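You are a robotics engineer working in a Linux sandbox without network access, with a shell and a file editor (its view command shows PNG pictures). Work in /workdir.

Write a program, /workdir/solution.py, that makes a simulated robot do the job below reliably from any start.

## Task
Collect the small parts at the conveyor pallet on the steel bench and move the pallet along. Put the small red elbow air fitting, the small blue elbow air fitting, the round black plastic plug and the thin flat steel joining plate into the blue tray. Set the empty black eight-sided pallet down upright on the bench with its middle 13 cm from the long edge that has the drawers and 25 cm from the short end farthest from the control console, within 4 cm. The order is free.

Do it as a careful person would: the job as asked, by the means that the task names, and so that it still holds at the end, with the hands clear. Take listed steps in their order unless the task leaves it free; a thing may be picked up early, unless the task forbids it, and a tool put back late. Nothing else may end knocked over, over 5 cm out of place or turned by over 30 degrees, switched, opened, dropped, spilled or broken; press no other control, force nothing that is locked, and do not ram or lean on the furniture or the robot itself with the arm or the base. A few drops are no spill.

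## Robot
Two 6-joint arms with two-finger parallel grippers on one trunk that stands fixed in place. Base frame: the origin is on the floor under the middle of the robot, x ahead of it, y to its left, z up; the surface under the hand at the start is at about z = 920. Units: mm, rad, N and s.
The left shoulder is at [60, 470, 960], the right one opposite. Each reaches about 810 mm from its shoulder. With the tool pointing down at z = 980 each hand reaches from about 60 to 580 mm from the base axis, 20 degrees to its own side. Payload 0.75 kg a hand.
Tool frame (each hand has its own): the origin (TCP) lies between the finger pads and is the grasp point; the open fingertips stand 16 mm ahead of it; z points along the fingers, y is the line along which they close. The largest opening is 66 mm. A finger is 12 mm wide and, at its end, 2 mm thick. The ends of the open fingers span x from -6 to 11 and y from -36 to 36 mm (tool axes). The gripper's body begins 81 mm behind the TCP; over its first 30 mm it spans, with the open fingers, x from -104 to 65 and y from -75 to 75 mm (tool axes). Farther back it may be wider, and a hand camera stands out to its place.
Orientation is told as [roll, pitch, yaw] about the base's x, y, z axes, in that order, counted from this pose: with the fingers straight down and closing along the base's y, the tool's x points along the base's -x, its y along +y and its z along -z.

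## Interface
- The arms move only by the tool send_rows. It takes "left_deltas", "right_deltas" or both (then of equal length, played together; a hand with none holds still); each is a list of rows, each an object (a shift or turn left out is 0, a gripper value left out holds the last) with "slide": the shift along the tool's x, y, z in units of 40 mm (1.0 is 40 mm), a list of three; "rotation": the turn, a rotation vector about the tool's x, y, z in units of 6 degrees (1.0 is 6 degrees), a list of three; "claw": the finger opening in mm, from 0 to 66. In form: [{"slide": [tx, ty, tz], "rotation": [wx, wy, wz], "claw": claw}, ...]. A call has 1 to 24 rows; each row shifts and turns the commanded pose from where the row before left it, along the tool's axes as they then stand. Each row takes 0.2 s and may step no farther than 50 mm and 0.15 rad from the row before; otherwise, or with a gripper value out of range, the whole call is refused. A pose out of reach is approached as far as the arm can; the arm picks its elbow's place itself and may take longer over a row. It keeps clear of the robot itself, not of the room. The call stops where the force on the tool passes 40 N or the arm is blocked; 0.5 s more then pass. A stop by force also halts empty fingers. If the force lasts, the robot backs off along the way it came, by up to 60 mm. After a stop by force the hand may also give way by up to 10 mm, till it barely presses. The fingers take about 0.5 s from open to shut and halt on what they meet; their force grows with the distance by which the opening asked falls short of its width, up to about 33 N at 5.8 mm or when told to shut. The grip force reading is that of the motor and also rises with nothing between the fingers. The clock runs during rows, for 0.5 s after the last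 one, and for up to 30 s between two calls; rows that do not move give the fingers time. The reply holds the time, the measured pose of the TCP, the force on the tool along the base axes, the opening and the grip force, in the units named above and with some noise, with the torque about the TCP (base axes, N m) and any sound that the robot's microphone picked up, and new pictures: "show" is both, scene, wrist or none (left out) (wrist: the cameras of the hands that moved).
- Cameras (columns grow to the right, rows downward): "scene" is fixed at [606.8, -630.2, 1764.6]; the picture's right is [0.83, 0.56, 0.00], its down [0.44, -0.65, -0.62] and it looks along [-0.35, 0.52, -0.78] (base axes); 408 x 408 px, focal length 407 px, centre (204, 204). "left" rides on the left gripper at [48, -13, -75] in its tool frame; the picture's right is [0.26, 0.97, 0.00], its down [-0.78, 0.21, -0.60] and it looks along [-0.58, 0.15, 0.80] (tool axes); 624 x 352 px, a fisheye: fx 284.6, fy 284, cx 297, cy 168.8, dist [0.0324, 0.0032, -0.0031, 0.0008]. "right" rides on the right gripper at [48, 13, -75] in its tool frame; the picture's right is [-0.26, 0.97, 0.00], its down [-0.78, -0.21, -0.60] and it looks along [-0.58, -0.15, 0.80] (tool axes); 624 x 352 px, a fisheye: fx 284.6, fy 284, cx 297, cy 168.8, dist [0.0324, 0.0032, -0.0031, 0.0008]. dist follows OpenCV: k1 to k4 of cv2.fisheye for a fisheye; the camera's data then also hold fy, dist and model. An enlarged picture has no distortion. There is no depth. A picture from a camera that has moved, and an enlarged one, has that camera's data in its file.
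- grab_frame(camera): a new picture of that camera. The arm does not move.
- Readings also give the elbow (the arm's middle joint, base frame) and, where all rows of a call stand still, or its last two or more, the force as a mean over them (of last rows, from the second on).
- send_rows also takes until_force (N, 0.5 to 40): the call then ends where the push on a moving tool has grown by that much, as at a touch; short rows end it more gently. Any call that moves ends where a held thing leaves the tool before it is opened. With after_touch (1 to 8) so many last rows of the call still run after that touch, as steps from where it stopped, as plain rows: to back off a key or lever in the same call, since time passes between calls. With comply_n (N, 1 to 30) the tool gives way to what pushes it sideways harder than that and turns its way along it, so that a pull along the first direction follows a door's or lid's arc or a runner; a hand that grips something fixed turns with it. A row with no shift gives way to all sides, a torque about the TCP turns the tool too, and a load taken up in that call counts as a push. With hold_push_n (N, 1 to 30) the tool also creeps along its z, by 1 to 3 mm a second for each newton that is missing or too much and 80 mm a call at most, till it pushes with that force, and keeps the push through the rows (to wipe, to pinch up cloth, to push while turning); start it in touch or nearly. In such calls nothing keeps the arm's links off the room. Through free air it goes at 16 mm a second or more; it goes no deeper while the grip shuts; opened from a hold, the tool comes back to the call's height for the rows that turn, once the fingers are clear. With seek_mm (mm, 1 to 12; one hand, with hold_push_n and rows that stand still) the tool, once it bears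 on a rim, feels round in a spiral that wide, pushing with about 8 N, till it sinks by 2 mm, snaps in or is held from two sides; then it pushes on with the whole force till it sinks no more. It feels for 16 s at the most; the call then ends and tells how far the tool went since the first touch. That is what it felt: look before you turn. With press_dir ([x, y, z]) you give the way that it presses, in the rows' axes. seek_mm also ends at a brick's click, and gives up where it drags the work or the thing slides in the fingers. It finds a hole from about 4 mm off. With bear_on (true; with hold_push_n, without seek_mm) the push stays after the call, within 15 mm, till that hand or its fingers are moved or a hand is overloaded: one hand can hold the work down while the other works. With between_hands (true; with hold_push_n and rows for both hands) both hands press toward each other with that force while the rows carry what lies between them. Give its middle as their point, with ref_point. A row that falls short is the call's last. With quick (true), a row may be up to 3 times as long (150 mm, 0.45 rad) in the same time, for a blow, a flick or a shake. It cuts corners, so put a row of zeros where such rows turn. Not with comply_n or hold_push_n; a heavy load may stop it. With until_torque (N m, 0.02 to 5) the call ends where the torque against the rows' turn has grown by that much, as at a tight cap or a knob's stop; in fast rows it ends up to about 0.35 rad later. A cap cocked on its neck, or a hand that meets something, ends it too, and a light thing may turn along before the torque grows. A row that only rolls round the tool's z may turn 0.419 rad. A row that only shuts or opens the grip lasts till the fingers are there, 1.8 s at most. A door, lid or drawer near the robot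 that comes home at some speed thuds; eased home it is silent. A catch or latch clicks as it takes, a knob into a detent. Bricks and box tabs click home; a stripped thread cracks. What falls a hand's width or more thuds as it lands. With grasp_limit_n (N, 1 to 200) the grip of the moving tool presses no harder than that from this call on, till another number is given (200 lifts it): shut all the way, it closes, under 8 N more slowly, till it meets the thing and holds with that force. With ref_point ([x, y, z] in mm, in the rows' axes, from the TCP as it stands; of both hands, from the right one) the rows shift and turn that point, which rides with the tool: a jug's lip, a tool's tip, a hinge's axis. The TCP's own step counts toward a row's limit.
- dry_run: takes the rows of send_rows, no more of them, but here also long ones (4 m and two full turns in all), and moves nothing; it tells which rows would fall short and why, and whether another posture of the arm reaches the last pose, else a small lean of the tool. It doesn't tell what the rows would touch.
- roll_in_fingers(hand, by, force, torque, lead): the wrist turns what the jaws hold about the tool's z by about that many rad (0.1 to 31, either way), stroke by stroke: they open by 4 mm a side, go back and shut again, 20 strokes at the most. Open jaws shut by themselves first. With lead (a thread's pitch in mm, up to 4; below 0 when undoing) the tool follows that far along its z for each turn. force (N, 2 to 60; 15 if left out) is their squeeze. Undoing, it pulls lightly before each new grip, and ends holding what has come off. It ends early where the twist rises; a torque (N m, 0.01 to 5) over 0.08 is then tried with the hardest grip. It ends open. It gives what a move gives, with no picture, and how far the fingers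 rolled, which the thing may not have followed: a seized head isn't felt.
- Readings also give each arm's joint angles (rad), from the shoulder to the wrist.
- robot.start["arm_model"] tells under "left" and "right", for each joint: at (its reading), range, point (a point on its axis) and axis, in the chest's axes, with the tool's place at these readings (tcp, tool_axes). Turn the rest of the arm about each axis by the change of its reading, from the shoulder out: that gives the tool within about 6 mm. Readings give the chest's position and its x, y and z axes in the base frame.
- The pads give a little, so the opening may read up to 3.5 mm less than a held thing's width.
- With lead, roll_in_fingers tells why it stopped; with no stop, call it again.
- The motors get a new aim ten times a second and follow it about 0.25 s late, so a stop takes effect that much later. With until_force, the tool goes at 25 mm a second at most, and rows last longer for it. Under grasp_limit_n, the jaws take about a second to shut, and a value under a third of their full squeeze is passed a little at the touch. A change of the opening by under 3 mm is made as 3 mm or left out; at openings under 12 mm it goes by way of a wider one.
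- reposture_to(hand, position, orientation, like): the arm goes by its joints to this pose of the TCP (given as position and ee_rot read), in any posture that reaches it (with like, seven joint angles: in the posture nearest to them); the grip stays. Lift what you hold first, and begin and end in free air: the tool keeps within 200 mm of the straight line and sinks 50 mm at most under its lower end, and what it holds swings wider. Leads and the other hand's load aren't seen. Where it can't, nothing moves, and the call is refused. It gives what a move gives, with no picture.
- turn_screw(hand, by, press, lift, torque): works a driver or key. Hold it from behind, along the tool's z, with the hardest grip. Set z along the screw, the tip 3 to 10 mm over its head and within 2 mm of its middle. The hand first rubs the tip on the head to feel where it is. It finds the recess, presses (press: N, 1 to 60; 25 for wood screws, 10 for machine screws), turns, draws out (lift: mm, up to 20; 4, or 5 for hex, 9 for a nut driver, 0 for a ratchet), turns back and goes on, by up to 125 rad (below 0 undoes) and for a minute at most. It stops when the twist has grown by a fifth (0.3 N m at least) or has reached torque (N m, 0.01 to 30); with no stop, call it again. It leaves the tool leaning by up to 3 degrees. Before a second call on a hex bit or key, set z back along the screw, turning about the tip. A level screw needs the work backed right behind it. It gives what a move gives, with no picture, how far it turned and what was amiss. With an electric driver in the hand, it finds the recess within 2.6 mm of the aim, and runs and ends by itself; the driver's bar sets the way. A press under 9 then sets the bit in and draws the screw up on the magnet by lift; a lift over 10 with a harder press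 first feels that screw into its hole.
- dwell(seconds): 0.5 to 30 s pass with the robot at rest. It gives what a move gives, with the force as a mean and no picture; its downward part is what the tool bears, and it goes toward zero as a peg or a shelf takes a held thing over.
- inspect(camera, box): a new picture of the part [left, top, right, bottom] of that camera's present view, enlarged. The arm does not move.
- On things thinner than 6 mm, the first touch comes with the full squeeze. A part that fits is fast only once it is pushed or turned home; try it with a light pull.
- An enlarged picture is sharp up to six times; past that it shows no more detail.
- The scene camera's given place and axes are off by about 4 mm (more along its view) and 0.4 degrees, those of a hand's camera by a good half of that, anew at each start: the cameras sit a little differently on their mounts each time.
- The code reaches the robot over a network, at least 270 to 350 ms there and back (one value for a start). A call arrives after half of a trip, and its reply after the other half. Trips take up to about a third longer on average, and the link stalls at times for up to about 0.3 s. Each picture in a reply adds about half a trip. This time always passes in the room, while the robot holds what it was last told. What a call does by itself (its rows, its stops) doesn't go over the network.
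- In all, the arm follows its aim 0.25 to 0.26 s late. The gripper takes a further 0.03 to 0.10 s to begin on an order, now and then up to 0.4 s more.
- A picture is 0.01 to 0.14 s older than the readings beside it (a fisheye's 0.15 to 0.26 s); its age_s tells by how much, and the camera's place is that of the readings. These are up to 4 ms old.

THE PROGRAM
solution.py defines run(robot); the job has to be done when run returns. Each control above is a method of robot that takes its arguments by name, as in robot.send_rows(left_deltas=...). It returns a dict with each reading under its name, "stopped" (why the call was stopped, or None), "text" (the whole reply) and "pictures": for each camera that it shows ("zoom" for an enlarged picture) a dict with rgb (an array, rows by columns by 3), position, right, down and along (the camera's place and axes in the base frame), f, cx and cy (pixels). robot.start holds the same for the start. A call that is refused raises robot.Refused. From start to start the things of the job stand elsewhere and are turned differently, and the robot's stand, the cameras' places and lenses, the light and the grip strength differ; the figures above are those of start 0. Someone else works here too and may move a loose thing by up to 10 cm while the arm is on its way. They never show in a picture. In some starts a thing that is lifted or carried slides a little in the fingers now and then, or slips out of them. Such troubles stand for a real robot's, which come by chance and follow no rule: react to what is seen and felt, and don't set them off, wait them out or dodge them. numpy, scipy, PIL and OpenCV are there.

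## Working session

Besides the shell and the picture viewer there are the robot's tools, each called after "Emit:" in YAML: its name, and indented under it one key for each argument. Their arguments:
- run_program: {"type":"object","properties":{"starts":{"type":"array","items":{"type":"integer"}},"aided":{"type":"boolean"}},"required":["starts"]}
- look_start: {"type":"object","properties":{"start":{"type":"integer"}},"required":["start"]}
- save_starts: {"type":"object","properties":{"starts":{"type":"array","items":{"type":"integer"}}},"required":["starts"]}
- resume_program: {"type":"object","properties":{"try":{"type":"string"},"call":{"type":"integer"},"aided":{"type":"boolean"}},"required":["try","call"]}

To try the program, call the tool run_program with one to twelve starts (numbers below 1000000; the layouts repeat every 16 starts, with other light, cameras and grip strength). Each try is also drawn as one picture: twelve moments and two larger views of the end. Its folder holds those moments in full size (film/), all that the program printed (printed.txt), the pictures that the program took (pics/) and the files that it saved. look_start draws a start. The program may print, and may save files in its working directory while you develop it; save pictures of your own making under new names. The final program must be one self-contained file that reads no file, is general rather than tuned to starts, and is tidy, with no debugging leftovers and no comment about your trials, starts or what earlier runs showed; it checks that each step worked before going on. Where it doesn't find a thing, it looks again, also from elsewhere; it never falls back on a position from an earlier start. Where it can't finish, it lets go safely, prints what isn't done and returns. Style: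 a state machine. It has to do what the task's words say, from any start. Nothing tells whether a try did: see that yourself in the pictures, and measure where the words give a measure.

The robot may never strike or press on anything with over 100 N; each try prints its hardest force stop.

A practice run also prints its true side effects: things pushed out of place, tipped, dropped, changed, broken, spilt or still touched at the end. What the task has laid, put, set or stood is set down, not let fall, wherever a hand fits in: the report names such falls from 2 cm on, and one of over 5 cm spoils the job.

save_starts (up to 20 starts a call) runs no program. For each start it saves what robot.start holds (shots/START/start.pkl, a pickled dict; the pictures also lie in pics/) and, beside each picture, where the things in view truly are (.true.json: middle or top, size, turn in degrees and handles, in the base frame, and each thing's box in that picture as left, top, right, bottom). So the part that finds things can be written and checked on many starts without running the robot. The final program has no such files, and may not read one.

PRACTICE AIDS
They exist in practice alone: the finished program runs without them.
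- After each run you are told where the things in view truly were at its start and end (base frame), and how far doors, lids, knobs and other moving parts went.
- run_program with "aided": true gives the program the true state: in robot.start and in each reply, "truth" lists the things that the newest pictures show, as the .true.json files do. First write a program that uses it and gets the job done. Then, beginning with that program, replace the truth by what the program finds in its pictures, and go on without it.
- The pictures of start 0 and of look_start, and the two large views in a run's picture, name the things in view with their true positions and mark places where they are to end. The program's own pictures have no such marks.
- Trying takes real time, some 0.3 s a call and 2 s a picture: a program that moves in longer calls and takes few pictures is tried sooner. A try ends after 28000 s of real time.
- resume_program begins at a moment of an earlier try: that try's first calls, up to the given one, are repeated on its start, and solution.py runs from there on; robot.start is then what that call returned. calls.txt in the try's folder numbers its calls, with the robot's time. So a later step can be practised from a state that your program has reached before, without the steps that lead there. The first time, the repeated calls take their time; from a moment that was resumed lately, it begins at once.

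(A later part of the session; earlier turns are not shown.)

View /workdir/my/a.png

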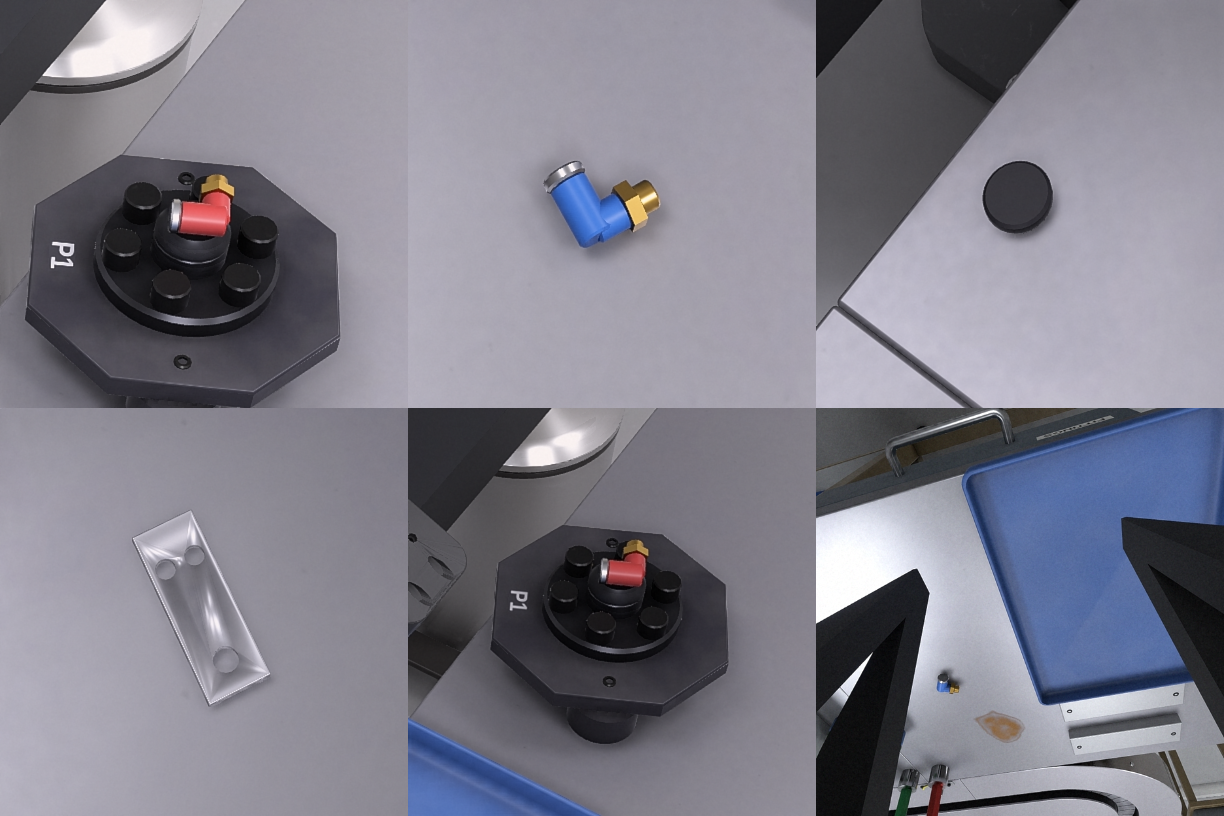

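View /workdir/my/b.png

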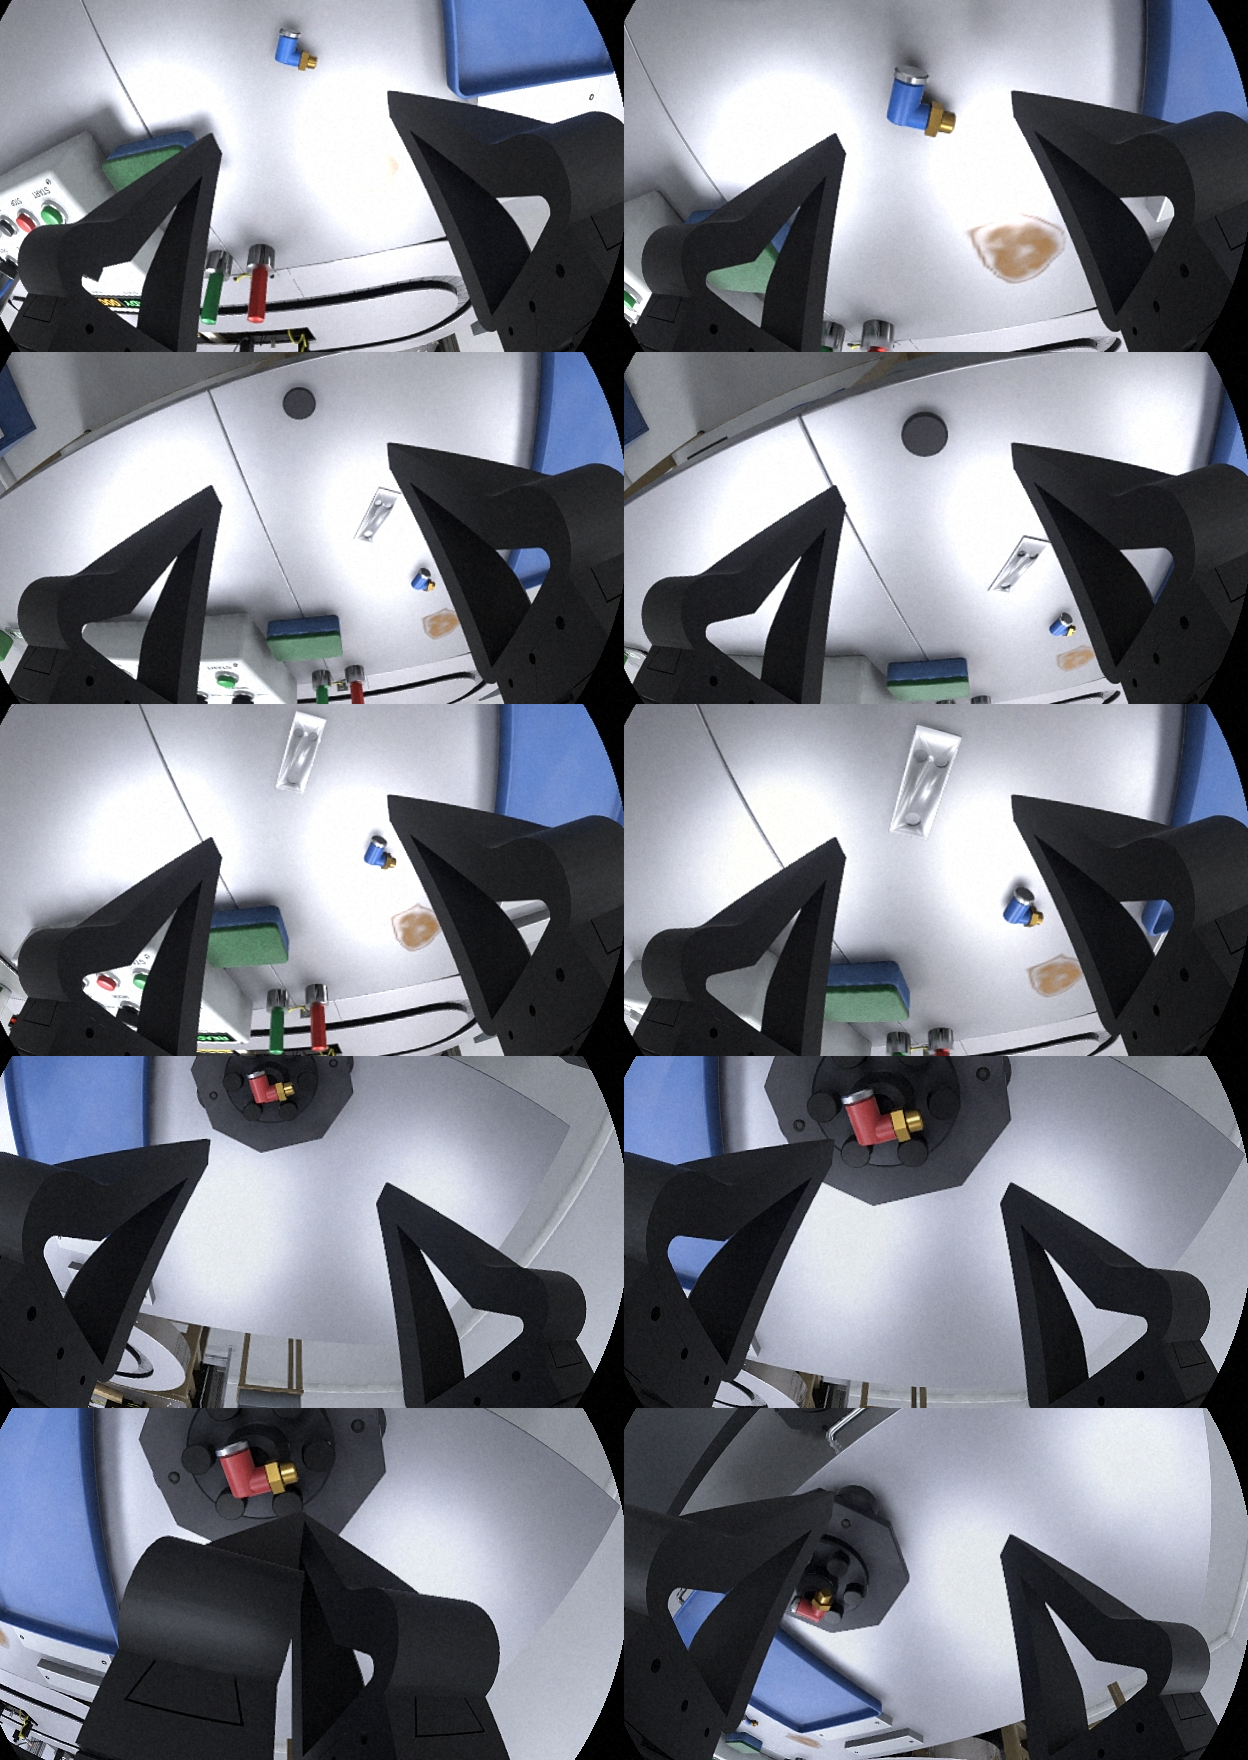

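```bash
cd /workdir; python3 -c "
import pickle
L=pickle.load(open('runs/003_start0/log.pkl','rb'))
for i in (1,7,9,10,18):
    print(i,{k:(v if k not in('pictures',) else list(v)) for k,v in L[i].items()})
"; cat runs/003_start0/pics/035_right.json; ls runs/003_start0/film
```

```text
1 {'stopped': None, 'text': '6.00 times; it has an f, cx and cy of its own', '6.00 times; it has an f, cx and cy of its own': '', 'truth': [{'name': 'air fitting', 'centre': [370.0, 102.0, 991.0], 'size': [27.0, 31.0, 15.0], 'yaw': -154.0, 'tilt': 0, 'foot_top_z': [984.0, 999.0]}, {'name': 'hub tray', 'centre': [455.0, -140.0, 931.0], 'size': [320.0, 220.0, 22.0], 'yaw': -180.0, 'tilt': 0, 'foot_top_z': [920.0, 942.0]}, {'name': 'air fitting', 'centre': [552.0, -365.0, 927.0], 'size': [27.0, 31.0, 15.0], 'yaw': 151.0, 'tilt': 0, 'foot_top_z': [920.0, 935.0]}, {'name': 'plastic plug', 'centre': [330.0, -458.0, 923.0], 'size': [24.0, 24.0, 6.0], 'yaw': -82.0, 'tilt': 0, 'foot_top_z': [920.0, 926.0]}, {'name': 'joining plate', 'centre': [449.0, -415.0, 921.0], 'size': [23.0, 62.0, 3.0], 'yaw': -120.0, 'tilt': 0, 'foot_top_z': [920.0, 923.0]}, {'name': 'conveyor pallet', 'centre': [370.0, 99.0, 952.0], 'size': [138.0, 153.0, 64.0], 'yaw': -154.0, 'tilt': 0, 'foot_top_z': [920.0, 984.0]}, {'name': 'bench front strip', 'top': [425.0, -500.0, 920.0], 'size': [240.0, 1800.0], 'yaw': -180.0}, {'name': 'fittings drawer', 'centre': [448.0, -280.0, 783.0], 'handles': [[273.0, -280.0, 800.0]], 'moves': 'slides', 'axis': [-1.0, 0.0, 0.0], 'now': 0.0, 'shut_open': [0.0, 320.0]}], 'pictures': ['zoom']}
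7 {'stopped': None, 'text': '1.71 times; it has an f, cx and cy of its own', '1.71 times; it has an f, cx and cy of its own': '', 'truth': [{'name': 'air fitting', 'centre': [370.0, 102.0, 991.0], 'size': [27.0, 31.0, 15.0], 'yaw': -154.0, 'tilt': 0, 'foot_top_z': [984.0, 999.0]}, {'name': 'hub tray', 'centre': [455.0, -140.0, 931.0], 'size': [320.0, 220.0, 22.0], 'yaw': -180.0, 'tilt': 0, 'foot_top_z': [920.0, 942.0]}, {'name': 'air fitting', 'centre': [552.0, -365.0, 927.0], 'size': [27.0, 31.0, 15.0], 'yaw': 151.0, 'tilt': 0, 'foot_top_z': [920.0, 935.0]}, {'name': 'plastic plug', 'centre': [330.0, -458.0, 923.0], 'size': [24.0, 24.0, 6.0], 'yaw': -82.0, 'tilt': 0, 'foot_top_z': [920.0, 926.0]}, {'name': 'joining plate', 'centre': [449.0, -415.0, 921.0], 'size': [23.0, 62.0, 3.0], 'yaw': -120.0, 'tilt': 0, 'foot_top_z': [920.0, 923.0]}, {'name': 'conveyor pallet', 'centre': [370.0, 99.0, 952.0], 'size': [138.0, 153.0, 64.0], 'yaw': -154.0, 'tilt': 0, 'foot_top_z': [920.0, 984.0]}, {'name': 'bench front strip', 'top': [425.0, -500.0, 920.0], 'size': [240.0, 1800.0], 'yaw': -180.0}, {'name': 'fittings drawer', 'centre': [448.0, -280.0, 783.0], 'handles': [[273.0, -280.0, 800.0]], 'moves': 'slides', 'axis': [-1.0, 0.0, 0.0], 'now': 0.0, 'shut_open': [0.0, 320.0]}], 'pictures': ['zoom']}
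9 {'stopped': None, 'text': 't: 9.1\nleft_position: [300.2, 469.3, 1157.8]\nleft_ee_rot: [0.0, 0.009, 0.0]\nleft_ft_force: [-0.5, 0.2, -0.2]\nleft_mean force: [0.41, 0.2, 0.57]\nleft_ft_torque: [0.08, 0.04, 0.0]\nleft_grip_width: 66.0\nleft_grasp_force: 0.1\nleft_joint angles: [0.003, -0.337, 0.0, 1.585, 0.0, 1.901, 0.002]\nleft_elbow: [17.1, 470.1, 1262.9]\nright_position: [552.6, -364.9, 1061.9]\nright_ee_rot: [0.011, 0.003, -0.005]\nright_ft_force: [-24.6, -5.1, -11.5]\nright_mean force: [-25.87, -4.84, -12.0]\nright_ft_torque: [0.0, -0.43, -0.06]\nright_grip_width: 66.0\nright_grasp_force: 0.1\nright_joint angles: [0.206, 0.59, 0.0, 0.693, 0.012, 1.861, 0.215]\nright_elbow: [272.0, -425.8, 1176.1]\nchest position: [0.1, 0.1, 960.0]\nchest axes: [[1.0, 0.0, 0.0], [0.0, 1.0, 0.0], [0.0, 0.0, 1.0]]', 't': 9.1, 'left_position': [300.2, 469.3, 1157.8], 'left_ee_rot': [0.0, 0.009, 0.0], 'left_ft_force': [-0.5, 0.2, -0.2], 'left_mean force': [0.41, 0.2, 0.57], 'left_ft_torque': [0.08, 0.04, 0.0], 'left_grip_width': 66.0, 'left_grasp_force': 0.1, 'left_joint angles': [0.003, -0.337, 0.0, 1.585, 0.0, 1.901, 0.002], 'left_elbow': [17.1, 470.1, 1262.9], 'right_position': [552.6, -364.9, 1061.9], 'right_ee_rot': [0.011, 0.003, -0.005], 'right_ft_force': [-24.6, -5.1, -11.5], 'right_mean force': [-25.87, -4.84, -12.0], 'right_ft_torque': [0.0, -0.43, -0.06], 'right_grip_width': 66.0, 'right_grasp_force': 0.1, 'right_joint angles': [0.206, 0.59, 0.0, 0.693, 0.012, 1.861, 0.215], 'right_elbow': [272.0, -425.8, 1176.1], 'chest position': [0.1, 0.1, 960.0], 'chest axes': [[1.0, 0.0, 0.0], [0.0, 1.0, 0.0], [0.0, 0.0, 1.0]], 'truth': [{'name': 'air fitting', 'centre': [370.0, 102.0, 991.0], 'size': [27.0, 31.0, 15.0], 'yaw': -154.0, 'tilt': 0, 'foot_top_z': [984.0, 999.0]}, {'name': 'hub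 tray', 'centre': [455.0, -140.0, 931.0], 'size': [320.0, 220.0, 22.0], 'yaw': -180.0, 'tilt': 0, 'foot_top_z': [920.0, 942.0]}, {'name': 'air fitting', 'centre': [552.0, -365.0, 927.0], 'size': [27.0, 31.0, 15.0], 'yaw': 151.0, 'tilt': 0, 'foot_top_z': [920.0, 935.0]}, {'name': 'plastic plug', 'centre': [330.0, -458.0, 923.0], 'size': [24.0, 24.0, 6.0], 'yaw': -82.0, 'tilt': 0, 'foot_top_z': [920.0, 926.0]}, {'name': 'joining plate', 'centre': [449.0, -415.0, 921.0], 'size': [23.0, 62.0, 3.0], 'yaw': -120.0, 'tilt': 0, 'foot_top_z': [920.0, 923.0]}, {'name': 'conveyor pallet', 'centre': [370.0, 99.0, 952.0], 'size': [138.0, 153.0, 64.0], 'yaw': -154.0, 'tilt': 0, 'foot_top_z': [920.0, 984.0]}, {'name': 'bench front strip', 'top': [425.0, -500.0, 920.0], 'size': [240.0, 1800.0], 'yaw': -180.0}, {'name': 'start button', 'centre': [596.0, -622.0, 1001.0], 'handles': [[596.0, -622.0, 1006.0]], 'moves': 'slides', 'axis': [0.0, 0.0, -1.0], 'now': -0.0, 'shut_open': [0.0, 4.0]}, {'name': 'red plug gauge', 'centre': [780.0, -475.0, 968.0], 'size': [34.0, 34.0, 97.0], 'yaw': -180.0, 'tilt': 0, 'foot_top_z': [920.0, 1017.0]}, {'name': 'speed switch', 'centre': [667.0, -630.0, 1005.0], 'handles': [[667.0, -630.0, 1012.0]], 'moves': 'turns', 'axis': [0.0, 0.0, -1.0], 'pivot': [667.0, -630.0, 992.0], 'now': 0.0, 'shut_open': [0.0, 90.0]}, {'name': 'green plug gauge', 'centre': [780.0, -535.0, 968.0], 'size': [34.0, 34.0, 97.0], 'yaw': -180.0, 'tilt': 0, 'foot_top_z': [920.0, 1017.0]}, {'name': 'fittings drawer', 'centre': [448.0, -280.0, 783.0], 'handles': [[273.0, -280.0, 800.0]], 'moves': 'slides', 'axis': [-1.0, 0.0, 0.0], 'now': 0.0, 'shut_open': [0.0, 320.0]}, {'name': 'stop button', 'centre': [596.0, -683.0, 1001.0], 'handles': [[596.0, -683.0, 1006.0]], 'moves': 'slides', 'axis':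 [0.0, 0.0, -1.0], 'now': -0.0, 'shut_open': [0.0, 4.0]}, {'name': 'mode switch', 'centre': [667.0, -706.0, 1005.0], 'handles': [[667.0, -706.0, 1012.0]], 'moves': 'turns', 'axis': [0.0, 0.0, -1.0], 'pivot': [667.0, -706.0, 992.0], 'now': 0.0, 'shut_open': [0.0, 90.0]}], 'pictures': []}
10 {'stopped': None, 'text': 'taken', 'taken': '', 'truth': [{'name': 'air fitting', 'centre': [370.0, 102.0, 991.0], 'size': [27.0, 31.0, 15.0], 'yaw': -154.0, 'tilt': 0, 'foot_top_z': [984.0, 999.0]}, {'name': 'hub tray', 'centre': [455.0, -140.0, 931.0], 'size': [320.0, 220.0, 22.0], 'yaw': -180.0, 'tilt': 0, 'foot_top_z': [920.0, 942.0]}, {'name': 'air fitting', 'centre': [552.0, -365.0, 927.0], 'size': [27.0, 31.0, 15.0], 'yaw': 151.0, 'tilt': 0, 'foot_top_z': [920.0, 935.0]}, {'name': 'plastic plug', 'centre': [330.0, -458.0, 923.0], 'size': [24.0, 24.0, 6.0], 'yaw': -82.0, 'tilt': 0, 'foot_top_z': [920.0, 926.0]}, {'name': 'joining plate', 'centre': [449.0, -415.0, 921.0], 'size': [23.0, 62.0, 3.0], 'yaw': -120.0, 'tilt': 0, 'foot_top_z': [920.0, 923.0]}, {'name': 'conveyor pallet', 'centre': [370.0, 99.0, 952.0], 'size': [138.0, 153.0, 64.0], 'yaw': -154.0, 'tilt': 0, 'foot_top_z': [920.0, 984.0]}, {'name': 'bench front strip', 'top': [425.0, -500.0, 920.0], 'size': [240.0, 1800.0], 'yaw': -180.0}, {'name': 'sponge', 'centre': [620.0, -525.0, 936.0], 'corners': [[646.0, -572.0, 923.0], [654.0, -483.0, 923.0], [594.0, -478.0, 923.0], [586.0, -567.0, 937.0]], 'top_z': 952.0}, {'name': 'start button', 'centre': [596.0, -622.0, 1001.0], 'handles': [[596.0, -622.0, 1006.0]], 'moves': 'slides', 'axis': [0.0, 0.0, -1.0], 'now': -0.0, 'shut_open': [0.0, 4.0]}, {'name': 'red plug gauge', 'centre': [780.0, -475.0, 968.0], 'size': [34.0, 34.0, 97.0], 'yaw': -180.0, 'tilt': 0, 'foot_top_z': [920.0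, 1017.0]}, {'name': 'speed switch', 'centre': [667.0, -630.0, 1005.0], 'handles': [[667.0, -630.0, 1012.0]], 'moves': 'turns', 'axis': [0.0, 0.0, -1.0], 'pivot': [667.0, -630.0, 992.0], 'now': 0.0, 'shut_open': [0.0, 90.0]}, {'name': 'green plug gauge', 'centre': [780.0, -535.0, 968.0], 'size': [34.0, 34.0, 97.0], 'yaw': -180.0, 'tilt': 0, 'foot_top_z': [920.0, 1017.0]}, {'name': 'fittings drawer', 'centre': [448.0, -280.0, 783.0], 'handles': [[273.0, -280.0, 800.0]], 'moves': 'slides', 'axis': [-1.0, 0.0, 0.0], 'now': 0.0, 'shut_open': [0.0, 320.0]}, {'name': 'stop button', 'centre': [596.0, -683.0, 1001.0], 'handles': [[596.0, -683.0, 1006.0]], 'moves': 'slides', 'axis': [0.0, 0.0, -1.0], 'now': -0.0, 'shut_open': [0.0, 4.0]}, {'name': 'mode switch', 'centre': [667.0, -706.0, 1005.0], 'handles': [[667.0, -706.0, 1012.0]], 'moves': 'turns', 'axis': [0.0, 0.0, -1.0], 'pivot': [667.0, -706.0, 992.0], 'now': 0.0, 'shut_open': [0.0, 90.0]}, {'name': 'jog button', 'centre': [596.0, -745.0, 1001.0], 'handles': [[596.0, -745.0, 1006.0]], 'moves': 'slides', 'axis': [0.0, 0.0, -1.0], 'now': -0.0, 'shut_open': [0.0, 4.0]}], 'pictures': ['right']}
18 {'stopped': None, 'text': 'taken', 'taken': '', 'truth': [{'name': 'air fitting', 'centre': [370.0, 102.0, 991.0], 'size': [27.0, 31.0, 15.0], 'yaw': -154.0, 'tilt': 0, 'foot_top_z': [984.0, 999.0]}, {'name': 'hub tray', 'centre': [455.0, -140.0, 931.0], 'size': [320.0, 220.0, 22.0], 'yaw': -180.0, 'tilt': 0, 'foot_top_z': [920.0, 942.0]}, {'name': 'air fitting', 'centre': [552.0, -365.0, 927.0], 'size': [27.0, 31.0, 15.0], 'yaw': 151.0, 'tilt': 0, 'foot_top_z': [920.0, 935.0]}, {'name': 'plastic plug', 'centre': [330.0, -458.0, 923.0], 'size': [24.0, 24.0, 6.0], 'yaw': -82.0, 'tilt': 0, 'foot_top_z': [920.0, 926.0]}, {'name': 'joining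 plate', 'centre': [449.0, -415.0, 921.0], 'size': [23.0, 62.0, 3.0], 'yaw': -120.0, 'tilt': 0, 'foot_top_z': [920.0, 923.0]}, {'name': 'conveyor pallet', 'centre': [370.0, 99.0, 952.0], 'size': [138.0, 153.0, 64.0], 'yaw': -154.0, 'tilt': 0, 'foot_top_z': [920.0, 984.0]}, {'name': 'bench front strip', 'top': [425.0, -500.0, 920.0], 'size': [240.0, 1800.0], 'yaw': -180.0}, {'name': 'sponge', 'centre': [620.0, -525.0, 936.0], 'corners': [[646.0, -572.0, 923.0], [654.0, -483.0, 923.0], [594.0, -478.0, 923.0], [586.0, -567.0, 937.0]], 'top_z': 952.0}, {'name': 'start button', 'centre': [596.0, -622.0, 1001.0], 'handles': [[596.0, -622.0, 1006.0]], 'moves': 'slides', 'axis': [0.0, 0.0, -1.0], 'now': -0.0, 'shut_open': [0.0, 4.0]}, {'name': 'fittings drawer', 'centre': [448.0, -280.0, 783.0], 'handles': [[273.0, -280.0, 800.0]], 'moves': 'slides', 'axis': [-1.0, 0.0, 0.0], 'now': 0.0, 'shut_open': [0.0, 320.0]}, {'name': 'speed switch', 'centre': [667.0, -630.0, 1005.0], 'handles': [[667.0, -630.0, 1012.0]], 'moves': 'turns', 'axis': [0.0, 0.0, -1.0], 'pivot': [667.0, -630.0, 992.0], 'now': 0.0, 'shut_open': [0.0, 90.0]}, {'name': 'stop button', 'centre': [596.0, -683.0, 1001.0], 'handles': [[596.0, -683.0, 1006.0]], 'moves': 'slides', 'axis': [0.0, 0.0, -1.0], 'now': -0.0, 'shut_open': [0.0, 4.0]}, {'name': 'red plug gauge', 'centre': [780.0, -475.0, 968.0], 'size': [34.0, 34.0, 97.0], 'yaw': -180.0, 'tilt': 0, 'foot_top_z': [920.0, 1017.0]}, {'name': 'jog button', 'centre': [596.0, -745.0, 1001.0], 'handles': [[596.0, -745.0, 1006.0]], 'moves': 'slides', 'axis': [0.0, 0.0, -1.0], 'now': -0.0, 'shut_open': [0.0, 4.0]}, {'name': 'green plug gauge', 'centre': [780.0, -535.0, 968.0], 'size': [34.0, 34.0, 97.0], 'yaw': -180.0, 'tilt': 0, 'foot_top_z': [920.0, 1017.0]}, {'name':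 'mode switch', 'centre': [667.0, -706.0, 1005.0], 'handles': [[667.0, -706.0, 1012.0]], 'moves': 'turns', 'axis': [0.0, 0.0, -1.0], 'pivot': [667.0, -706.0, 992.0], 'now': 0.0, 'shut_open': [0.0, 90.0]}], 'pictures': ['right']}
{"position": [401.2, -402.9, 1063.6], "right": [0.2564, 0.9665, 0.0149], "down": [0.7723, -0.2141, 0.5982], "along": [0.5813, -0.1418, -0.8013], "f": 284.6, "cx": 297.0, "cy": 168.8, "fy": 284.0, "dist": [0.0324, 0.0032, -0.0031, 0.0008], "model": "fisheye", "age_s": 0.181}00_0s.png
01_8s.png
02_13s.png
03_19s.png
04_24s.png
05_30s.png
06_30s.png
07_36s.png
08_41s.png
09_46s.png
10_53s.png
11_55s.png
```

```bash
cd /workdir; cat > my/base.py <<'E'
import numpy as np, cv2, pickle
from scipy.spatial.transform import Rotation as Rot
R0=np.diag([-1.,1,-1])
def pose(r,h): return np.array(r[h+'_position']),Rot.from_euler('xyz',r[h+'_ee_rot']).as_matrix()@R0
def rows(p0,Ra,p1,Rb,step=25,claw=None):
    rv=Rot.from_matrix(Ra.T@Rb).as_rotvec()
    n=int(max(1,np.ceil(np.linalg.norm(p1-p0)/step),np.ceil(np.linalg.norm(rv)/0.14)))
    out=[];R=Ra
    for i in range(n):
        d={'slide':(R.T@(p1-p0)/n/40).tolist(),'rotation':(np.degrees(rv/n)/6).tolist()}
        if claw is not None: d['claw']=claw
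        out.append(d); R=R@Rot.from_rotvec(rv/n).as_matrix()
    return out
class Dev:
    def __init__(s,robot):
        s.robot=robot; st=robot.start; s.log=[{'start':st}]; s.cmd={h:pose(st,h) for h in ('left','right')}
        s.truth=st.get('truth')
    def go(s,h,p,rpy=(0,0,0),pic=False,claw=None,step=25,dwell=0,**kw):
        p=np.array(p,float);R=Rot.from_euler('xyz',rpy).as_matrix()@R0
        for attempt in range(4):
            rs=rows(*s.cmd[h],p,R,claw=claw,step=step); ok=True
            for i in range(0,len(rs),24):
                r=s.robot.send_rows(**{h+'_deltas':rs[i:i+24]},show='none',**kw)
                if r['stopped']: ok=False; print('STOP',h,p,r['stopped'][:150]); s.cmd[h]=pose(r,h); break
            if ok: s.cmd[h]=(p,R); break
            if kw: break
        e={'h':h,'cmd':s.cmd[h],'r':{k:v for k,v in r.items() if k not in('truth',)},'stopped':attempt>0 or not ok}
        if dwell:
            r=s.robot.dwell(seconds=dwell); e['r2']={k:v for k,v in r.items() if k not in('truth',)}
        if pic:
            g=s.robot.grab_frame(camera=h); e['pic']=g['pictures'][h]
        s.log.append(e); return r
    def save(s): pickle.dump(s.log,open('log.pkl','wb'))
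E
cat my/base.py > solution.py; cat >> solution.py <<'E'
def run(robot):
    d=Dev(robot); rng=np.random.default_rng(1)
    T={x['name']+('R' if x.get('centre',[0,0,0])[2]>980 else ''):x for x in d.truth}
    c=np.mean([T[n]['centre'] for n in ('air fitting','plastic plug','joining plate')],0)
    d.go('left',[300,470,1160])
    for k in range(26):
        yaw=rng.uniform(-1.3,1.3); z=rng.uniform(1000,1150)
        back=(z-920)*0.55
        p=[c[0]-back*np.cos(yaw)+rng.uniform(-30,50),c[1]-back*np.sin(yaw)+rng.uniform(-20,70),z]
        if p[1]<-470 or p[0]<270: p[2]=max(p[2],1080)
        d.go('right',p,(0,0,yaw),pic=True,dwell=0.5)
    # small moves
    for base in ([330,-300,1020],[540,-330,1020]):
        base=np.array(base,float); d.go('right',base)
        for ax in (2,0,1):
            for o in list(range(0,-25,-4))+list(range(-20,25,4))+list(range(20,-1,-4)):
                p=base.copy(); p[ax]+=o; d.go('right',p)
    d.save()
E
```

```text
(no output)
```

Emit:
run_program:
  starts: [13,3]
  aided: true

```text
start 13: the program ran to its end; ended at 273 s after 231 calls; force stops 0; side effects: none; picture: runs/004_start13/film.png
truly, at the start (base frame, mm): air fitting middle [421.0, 207.0, 991.0], turned 148.0 degrees; hub tray middle [405.0, -90.0, 931.0], turned 180.0 degrees; air fitting middle [498.0, -293.0, 927.0], turned 129.0 degrees; plastic plug middle [365.0, -265.0, 923.0], turned 158.0 degrees; joining plate middle [342.0, -363.0, 921.0], turned 94.0 degrees; conveyor pallet middle [418.0, 206.0, 952.0], turned 148.0 degrees; bench front strip top [375.0, -450.0, 920.0], turned 180.0 degrees; fittings drawer middle [398.0, -230.0, 783.0], slid to 0.0 (shut 0.0, open 320.0); tools drawer middle [398.0, 250.0, 783.0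], slid to 0.0 (shut 0.0, open 320.0)
truly, at the end (base frame, mm): air fitting middle [421.0, 207.0, 991.0], turned 148.0 degrees; hub tray middle [405.0, -90.0, 931.0], turned 180.0 degrees; air fitting middle [498.0, -293.0, 927.0], turned 129.0 degrees; plastic plug middle [365.0, -265.0, 923.0], turned 158.0 degrees; joining plate middle [342.0, -363.0, 921.0], turned 94.0 degrees; conveyor pallet middle [418.0, 206.0, 952.0], turned 148.0 degrees; bench front strip top [375.0, -450.0, 920.0], turned 180.0 degrees; sponge middle [570.0, -475.0, 936.0]; red plug gauge middle [730.0, -425.0, 968.0], turned 180.0 degrees; start button middle [546.0, -572.0, 1001.0], slid to -0.0 (shut 0.0, open 4.0); green plug gauge middle [730.0, -485.0, 968.0], turned 180.0 degrees; speed switch middle [616.0, -580.0, 1005.0], turned to 0.0 degrees (shut 0.0, open 90.0); fittings drawer middle [398.0, -230.0, 783.0], slid to 0.0 (shut 0.0, open 320.0); stop button middle [546.0, -634.0, 1001.0], slid to -0.0 (shut 0.0, open 4.0); jog button middle [546.0, -695.0, 1001.0], slid to -0.0 (shut 0.0, open 4.0); gate switch middle [616.0, -734.0, 1005.0], turned to 0.0 degrees (shut 0.0, open 90.0)
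truly, parts that move: fittings drawer slides from 0 (shut) to 320 (open) mm: 0 at the start, 0 to 0 on the way, 0 at the end; tools drawer slides from 0 (shut) to 320 (open) mm: 0 at the start, 0 to 0 on the way, 0 at the end; stop button slides from 0 (shut) to 4 (open) mm: -0 at the start, -0 to -0 on the way, -0 at the end; start button slides from 0 (shut) to 4 (open) mm: -0 at the start, -0 to -0 on the way, -0 at the end; speed switch turns from 0 (shut) to 90 (open) degrees: 0 at the start, 0 to 0 on the way, 0 at the end; mode switch turns from 0 (shut) to 90 (open) degrees: 0 at the start, 0 to 0 on the way, 0 at the end; jog button slides from 0 (shut) to 4 (open) mm: -0 at the start, -0 to -0 on the way, -0 at the end; reset button slides from 0 (shut) to 4 (open) mm: -0 at the start, -0 to -0 on the way, -0 at the end

start 3: the program ran to its end; ended at 277 s after 231 calls; force stops 0; side effects: none; picture: runs/004_start3/film.png
truly, at the start (base frame, mm): air fitting middle [427.0, 101.0, 991.0], turned -20.0 degrees; hub tray middle [455.0, -140.0, 931.0], turned 180.0 degrees; air fitting middle [471.0, -385.0, 927.0], turned 141.0 degrees; plastic plug middle [397.0, -426.0, 923.0], turned 58.0 degrees; joining plate middle [328.0, -398.0, 921.0], turned 0.0 degrees; conveyor pallet middle [429.0, 103.0, 952.0], turned -20.0 degrees; bench front strip top [425.0, -500.0, 920.0], turned 180.0 degrees; fittings drawer middle [448.0, -280.0, 783.0], slid to 0.0 (shut 0.0, open 320.0)
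truly, at the end (base frame, mm): air fitting middle [427.0, 101.0, 991.0], turned -20.0 degrees; hub tray middle [455.0, -140.0, 931.0], turned 180.0 degrees; air fitting middle [471.0, -385.0, 927.0], turned 141.0 degrees; plastic plug middle [397.0, -426.0, 923.0], turned 58.0 degrees; joining plate middle [328.0, -398.0, 921.0], turned 0.0 degrees; conveyor pallet middle [429.0, 103.0, 952.0], turned -20.0 degrees; bench front strip top [425.0, -500.0, 920.0], turned 180.0 degrees; sponge middle [620.0, -525.0, 936.0]; fittings drawer middle [448.0, -280.0, 783.0], slid to 0.0 (shut 0.0, open 320.0); red plug gauge middle [780.0, -475.0, 968.0], turned 180.0 degrees; green plug gauge middle [780.0, -535.0, 968.0], turned 180.0 degrees; jog button middle [596.0, -745.0, 1001.0], slid to -0.0 (shut 0.0, open 4.0)
truly, parts that move: fittings drawer slides from 0 (shut) to 320 (open) mm: 0 at the start, 0 to 0 on the way, 0 at the end; start button slides from 0 (shut) to 4 (open) mm: -0 at the start, -0 to -0 on the way, -0 at the end; speed switch turns from 0 (shut) to 90 (open) degrees: 0 at the start, 0 to 0 on the way, 0 at the end; stop button slides from 0 (shut) to 4 (open) mm: -0 at the start, -0 to -0 on the way, -0 at the end; jog button slides from 0 (shut) to 4 (open) mm: -0 at the start, -0 to -0 on the way, -0 at the end; mode switch turns from 0 (shut) to 90 (open) degrees: 0 at the start, 0 to 0 on the way, 0 at the end; gate switch turns from 0 (shut) to 90 (open) degrees: 0 at the start, 0 to 0 on the way, 0 at the end; reset button slides from 0 (shut) to 4 (open) mm: -0 at the start, -0 to -0 on the way, -0 at the end
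```

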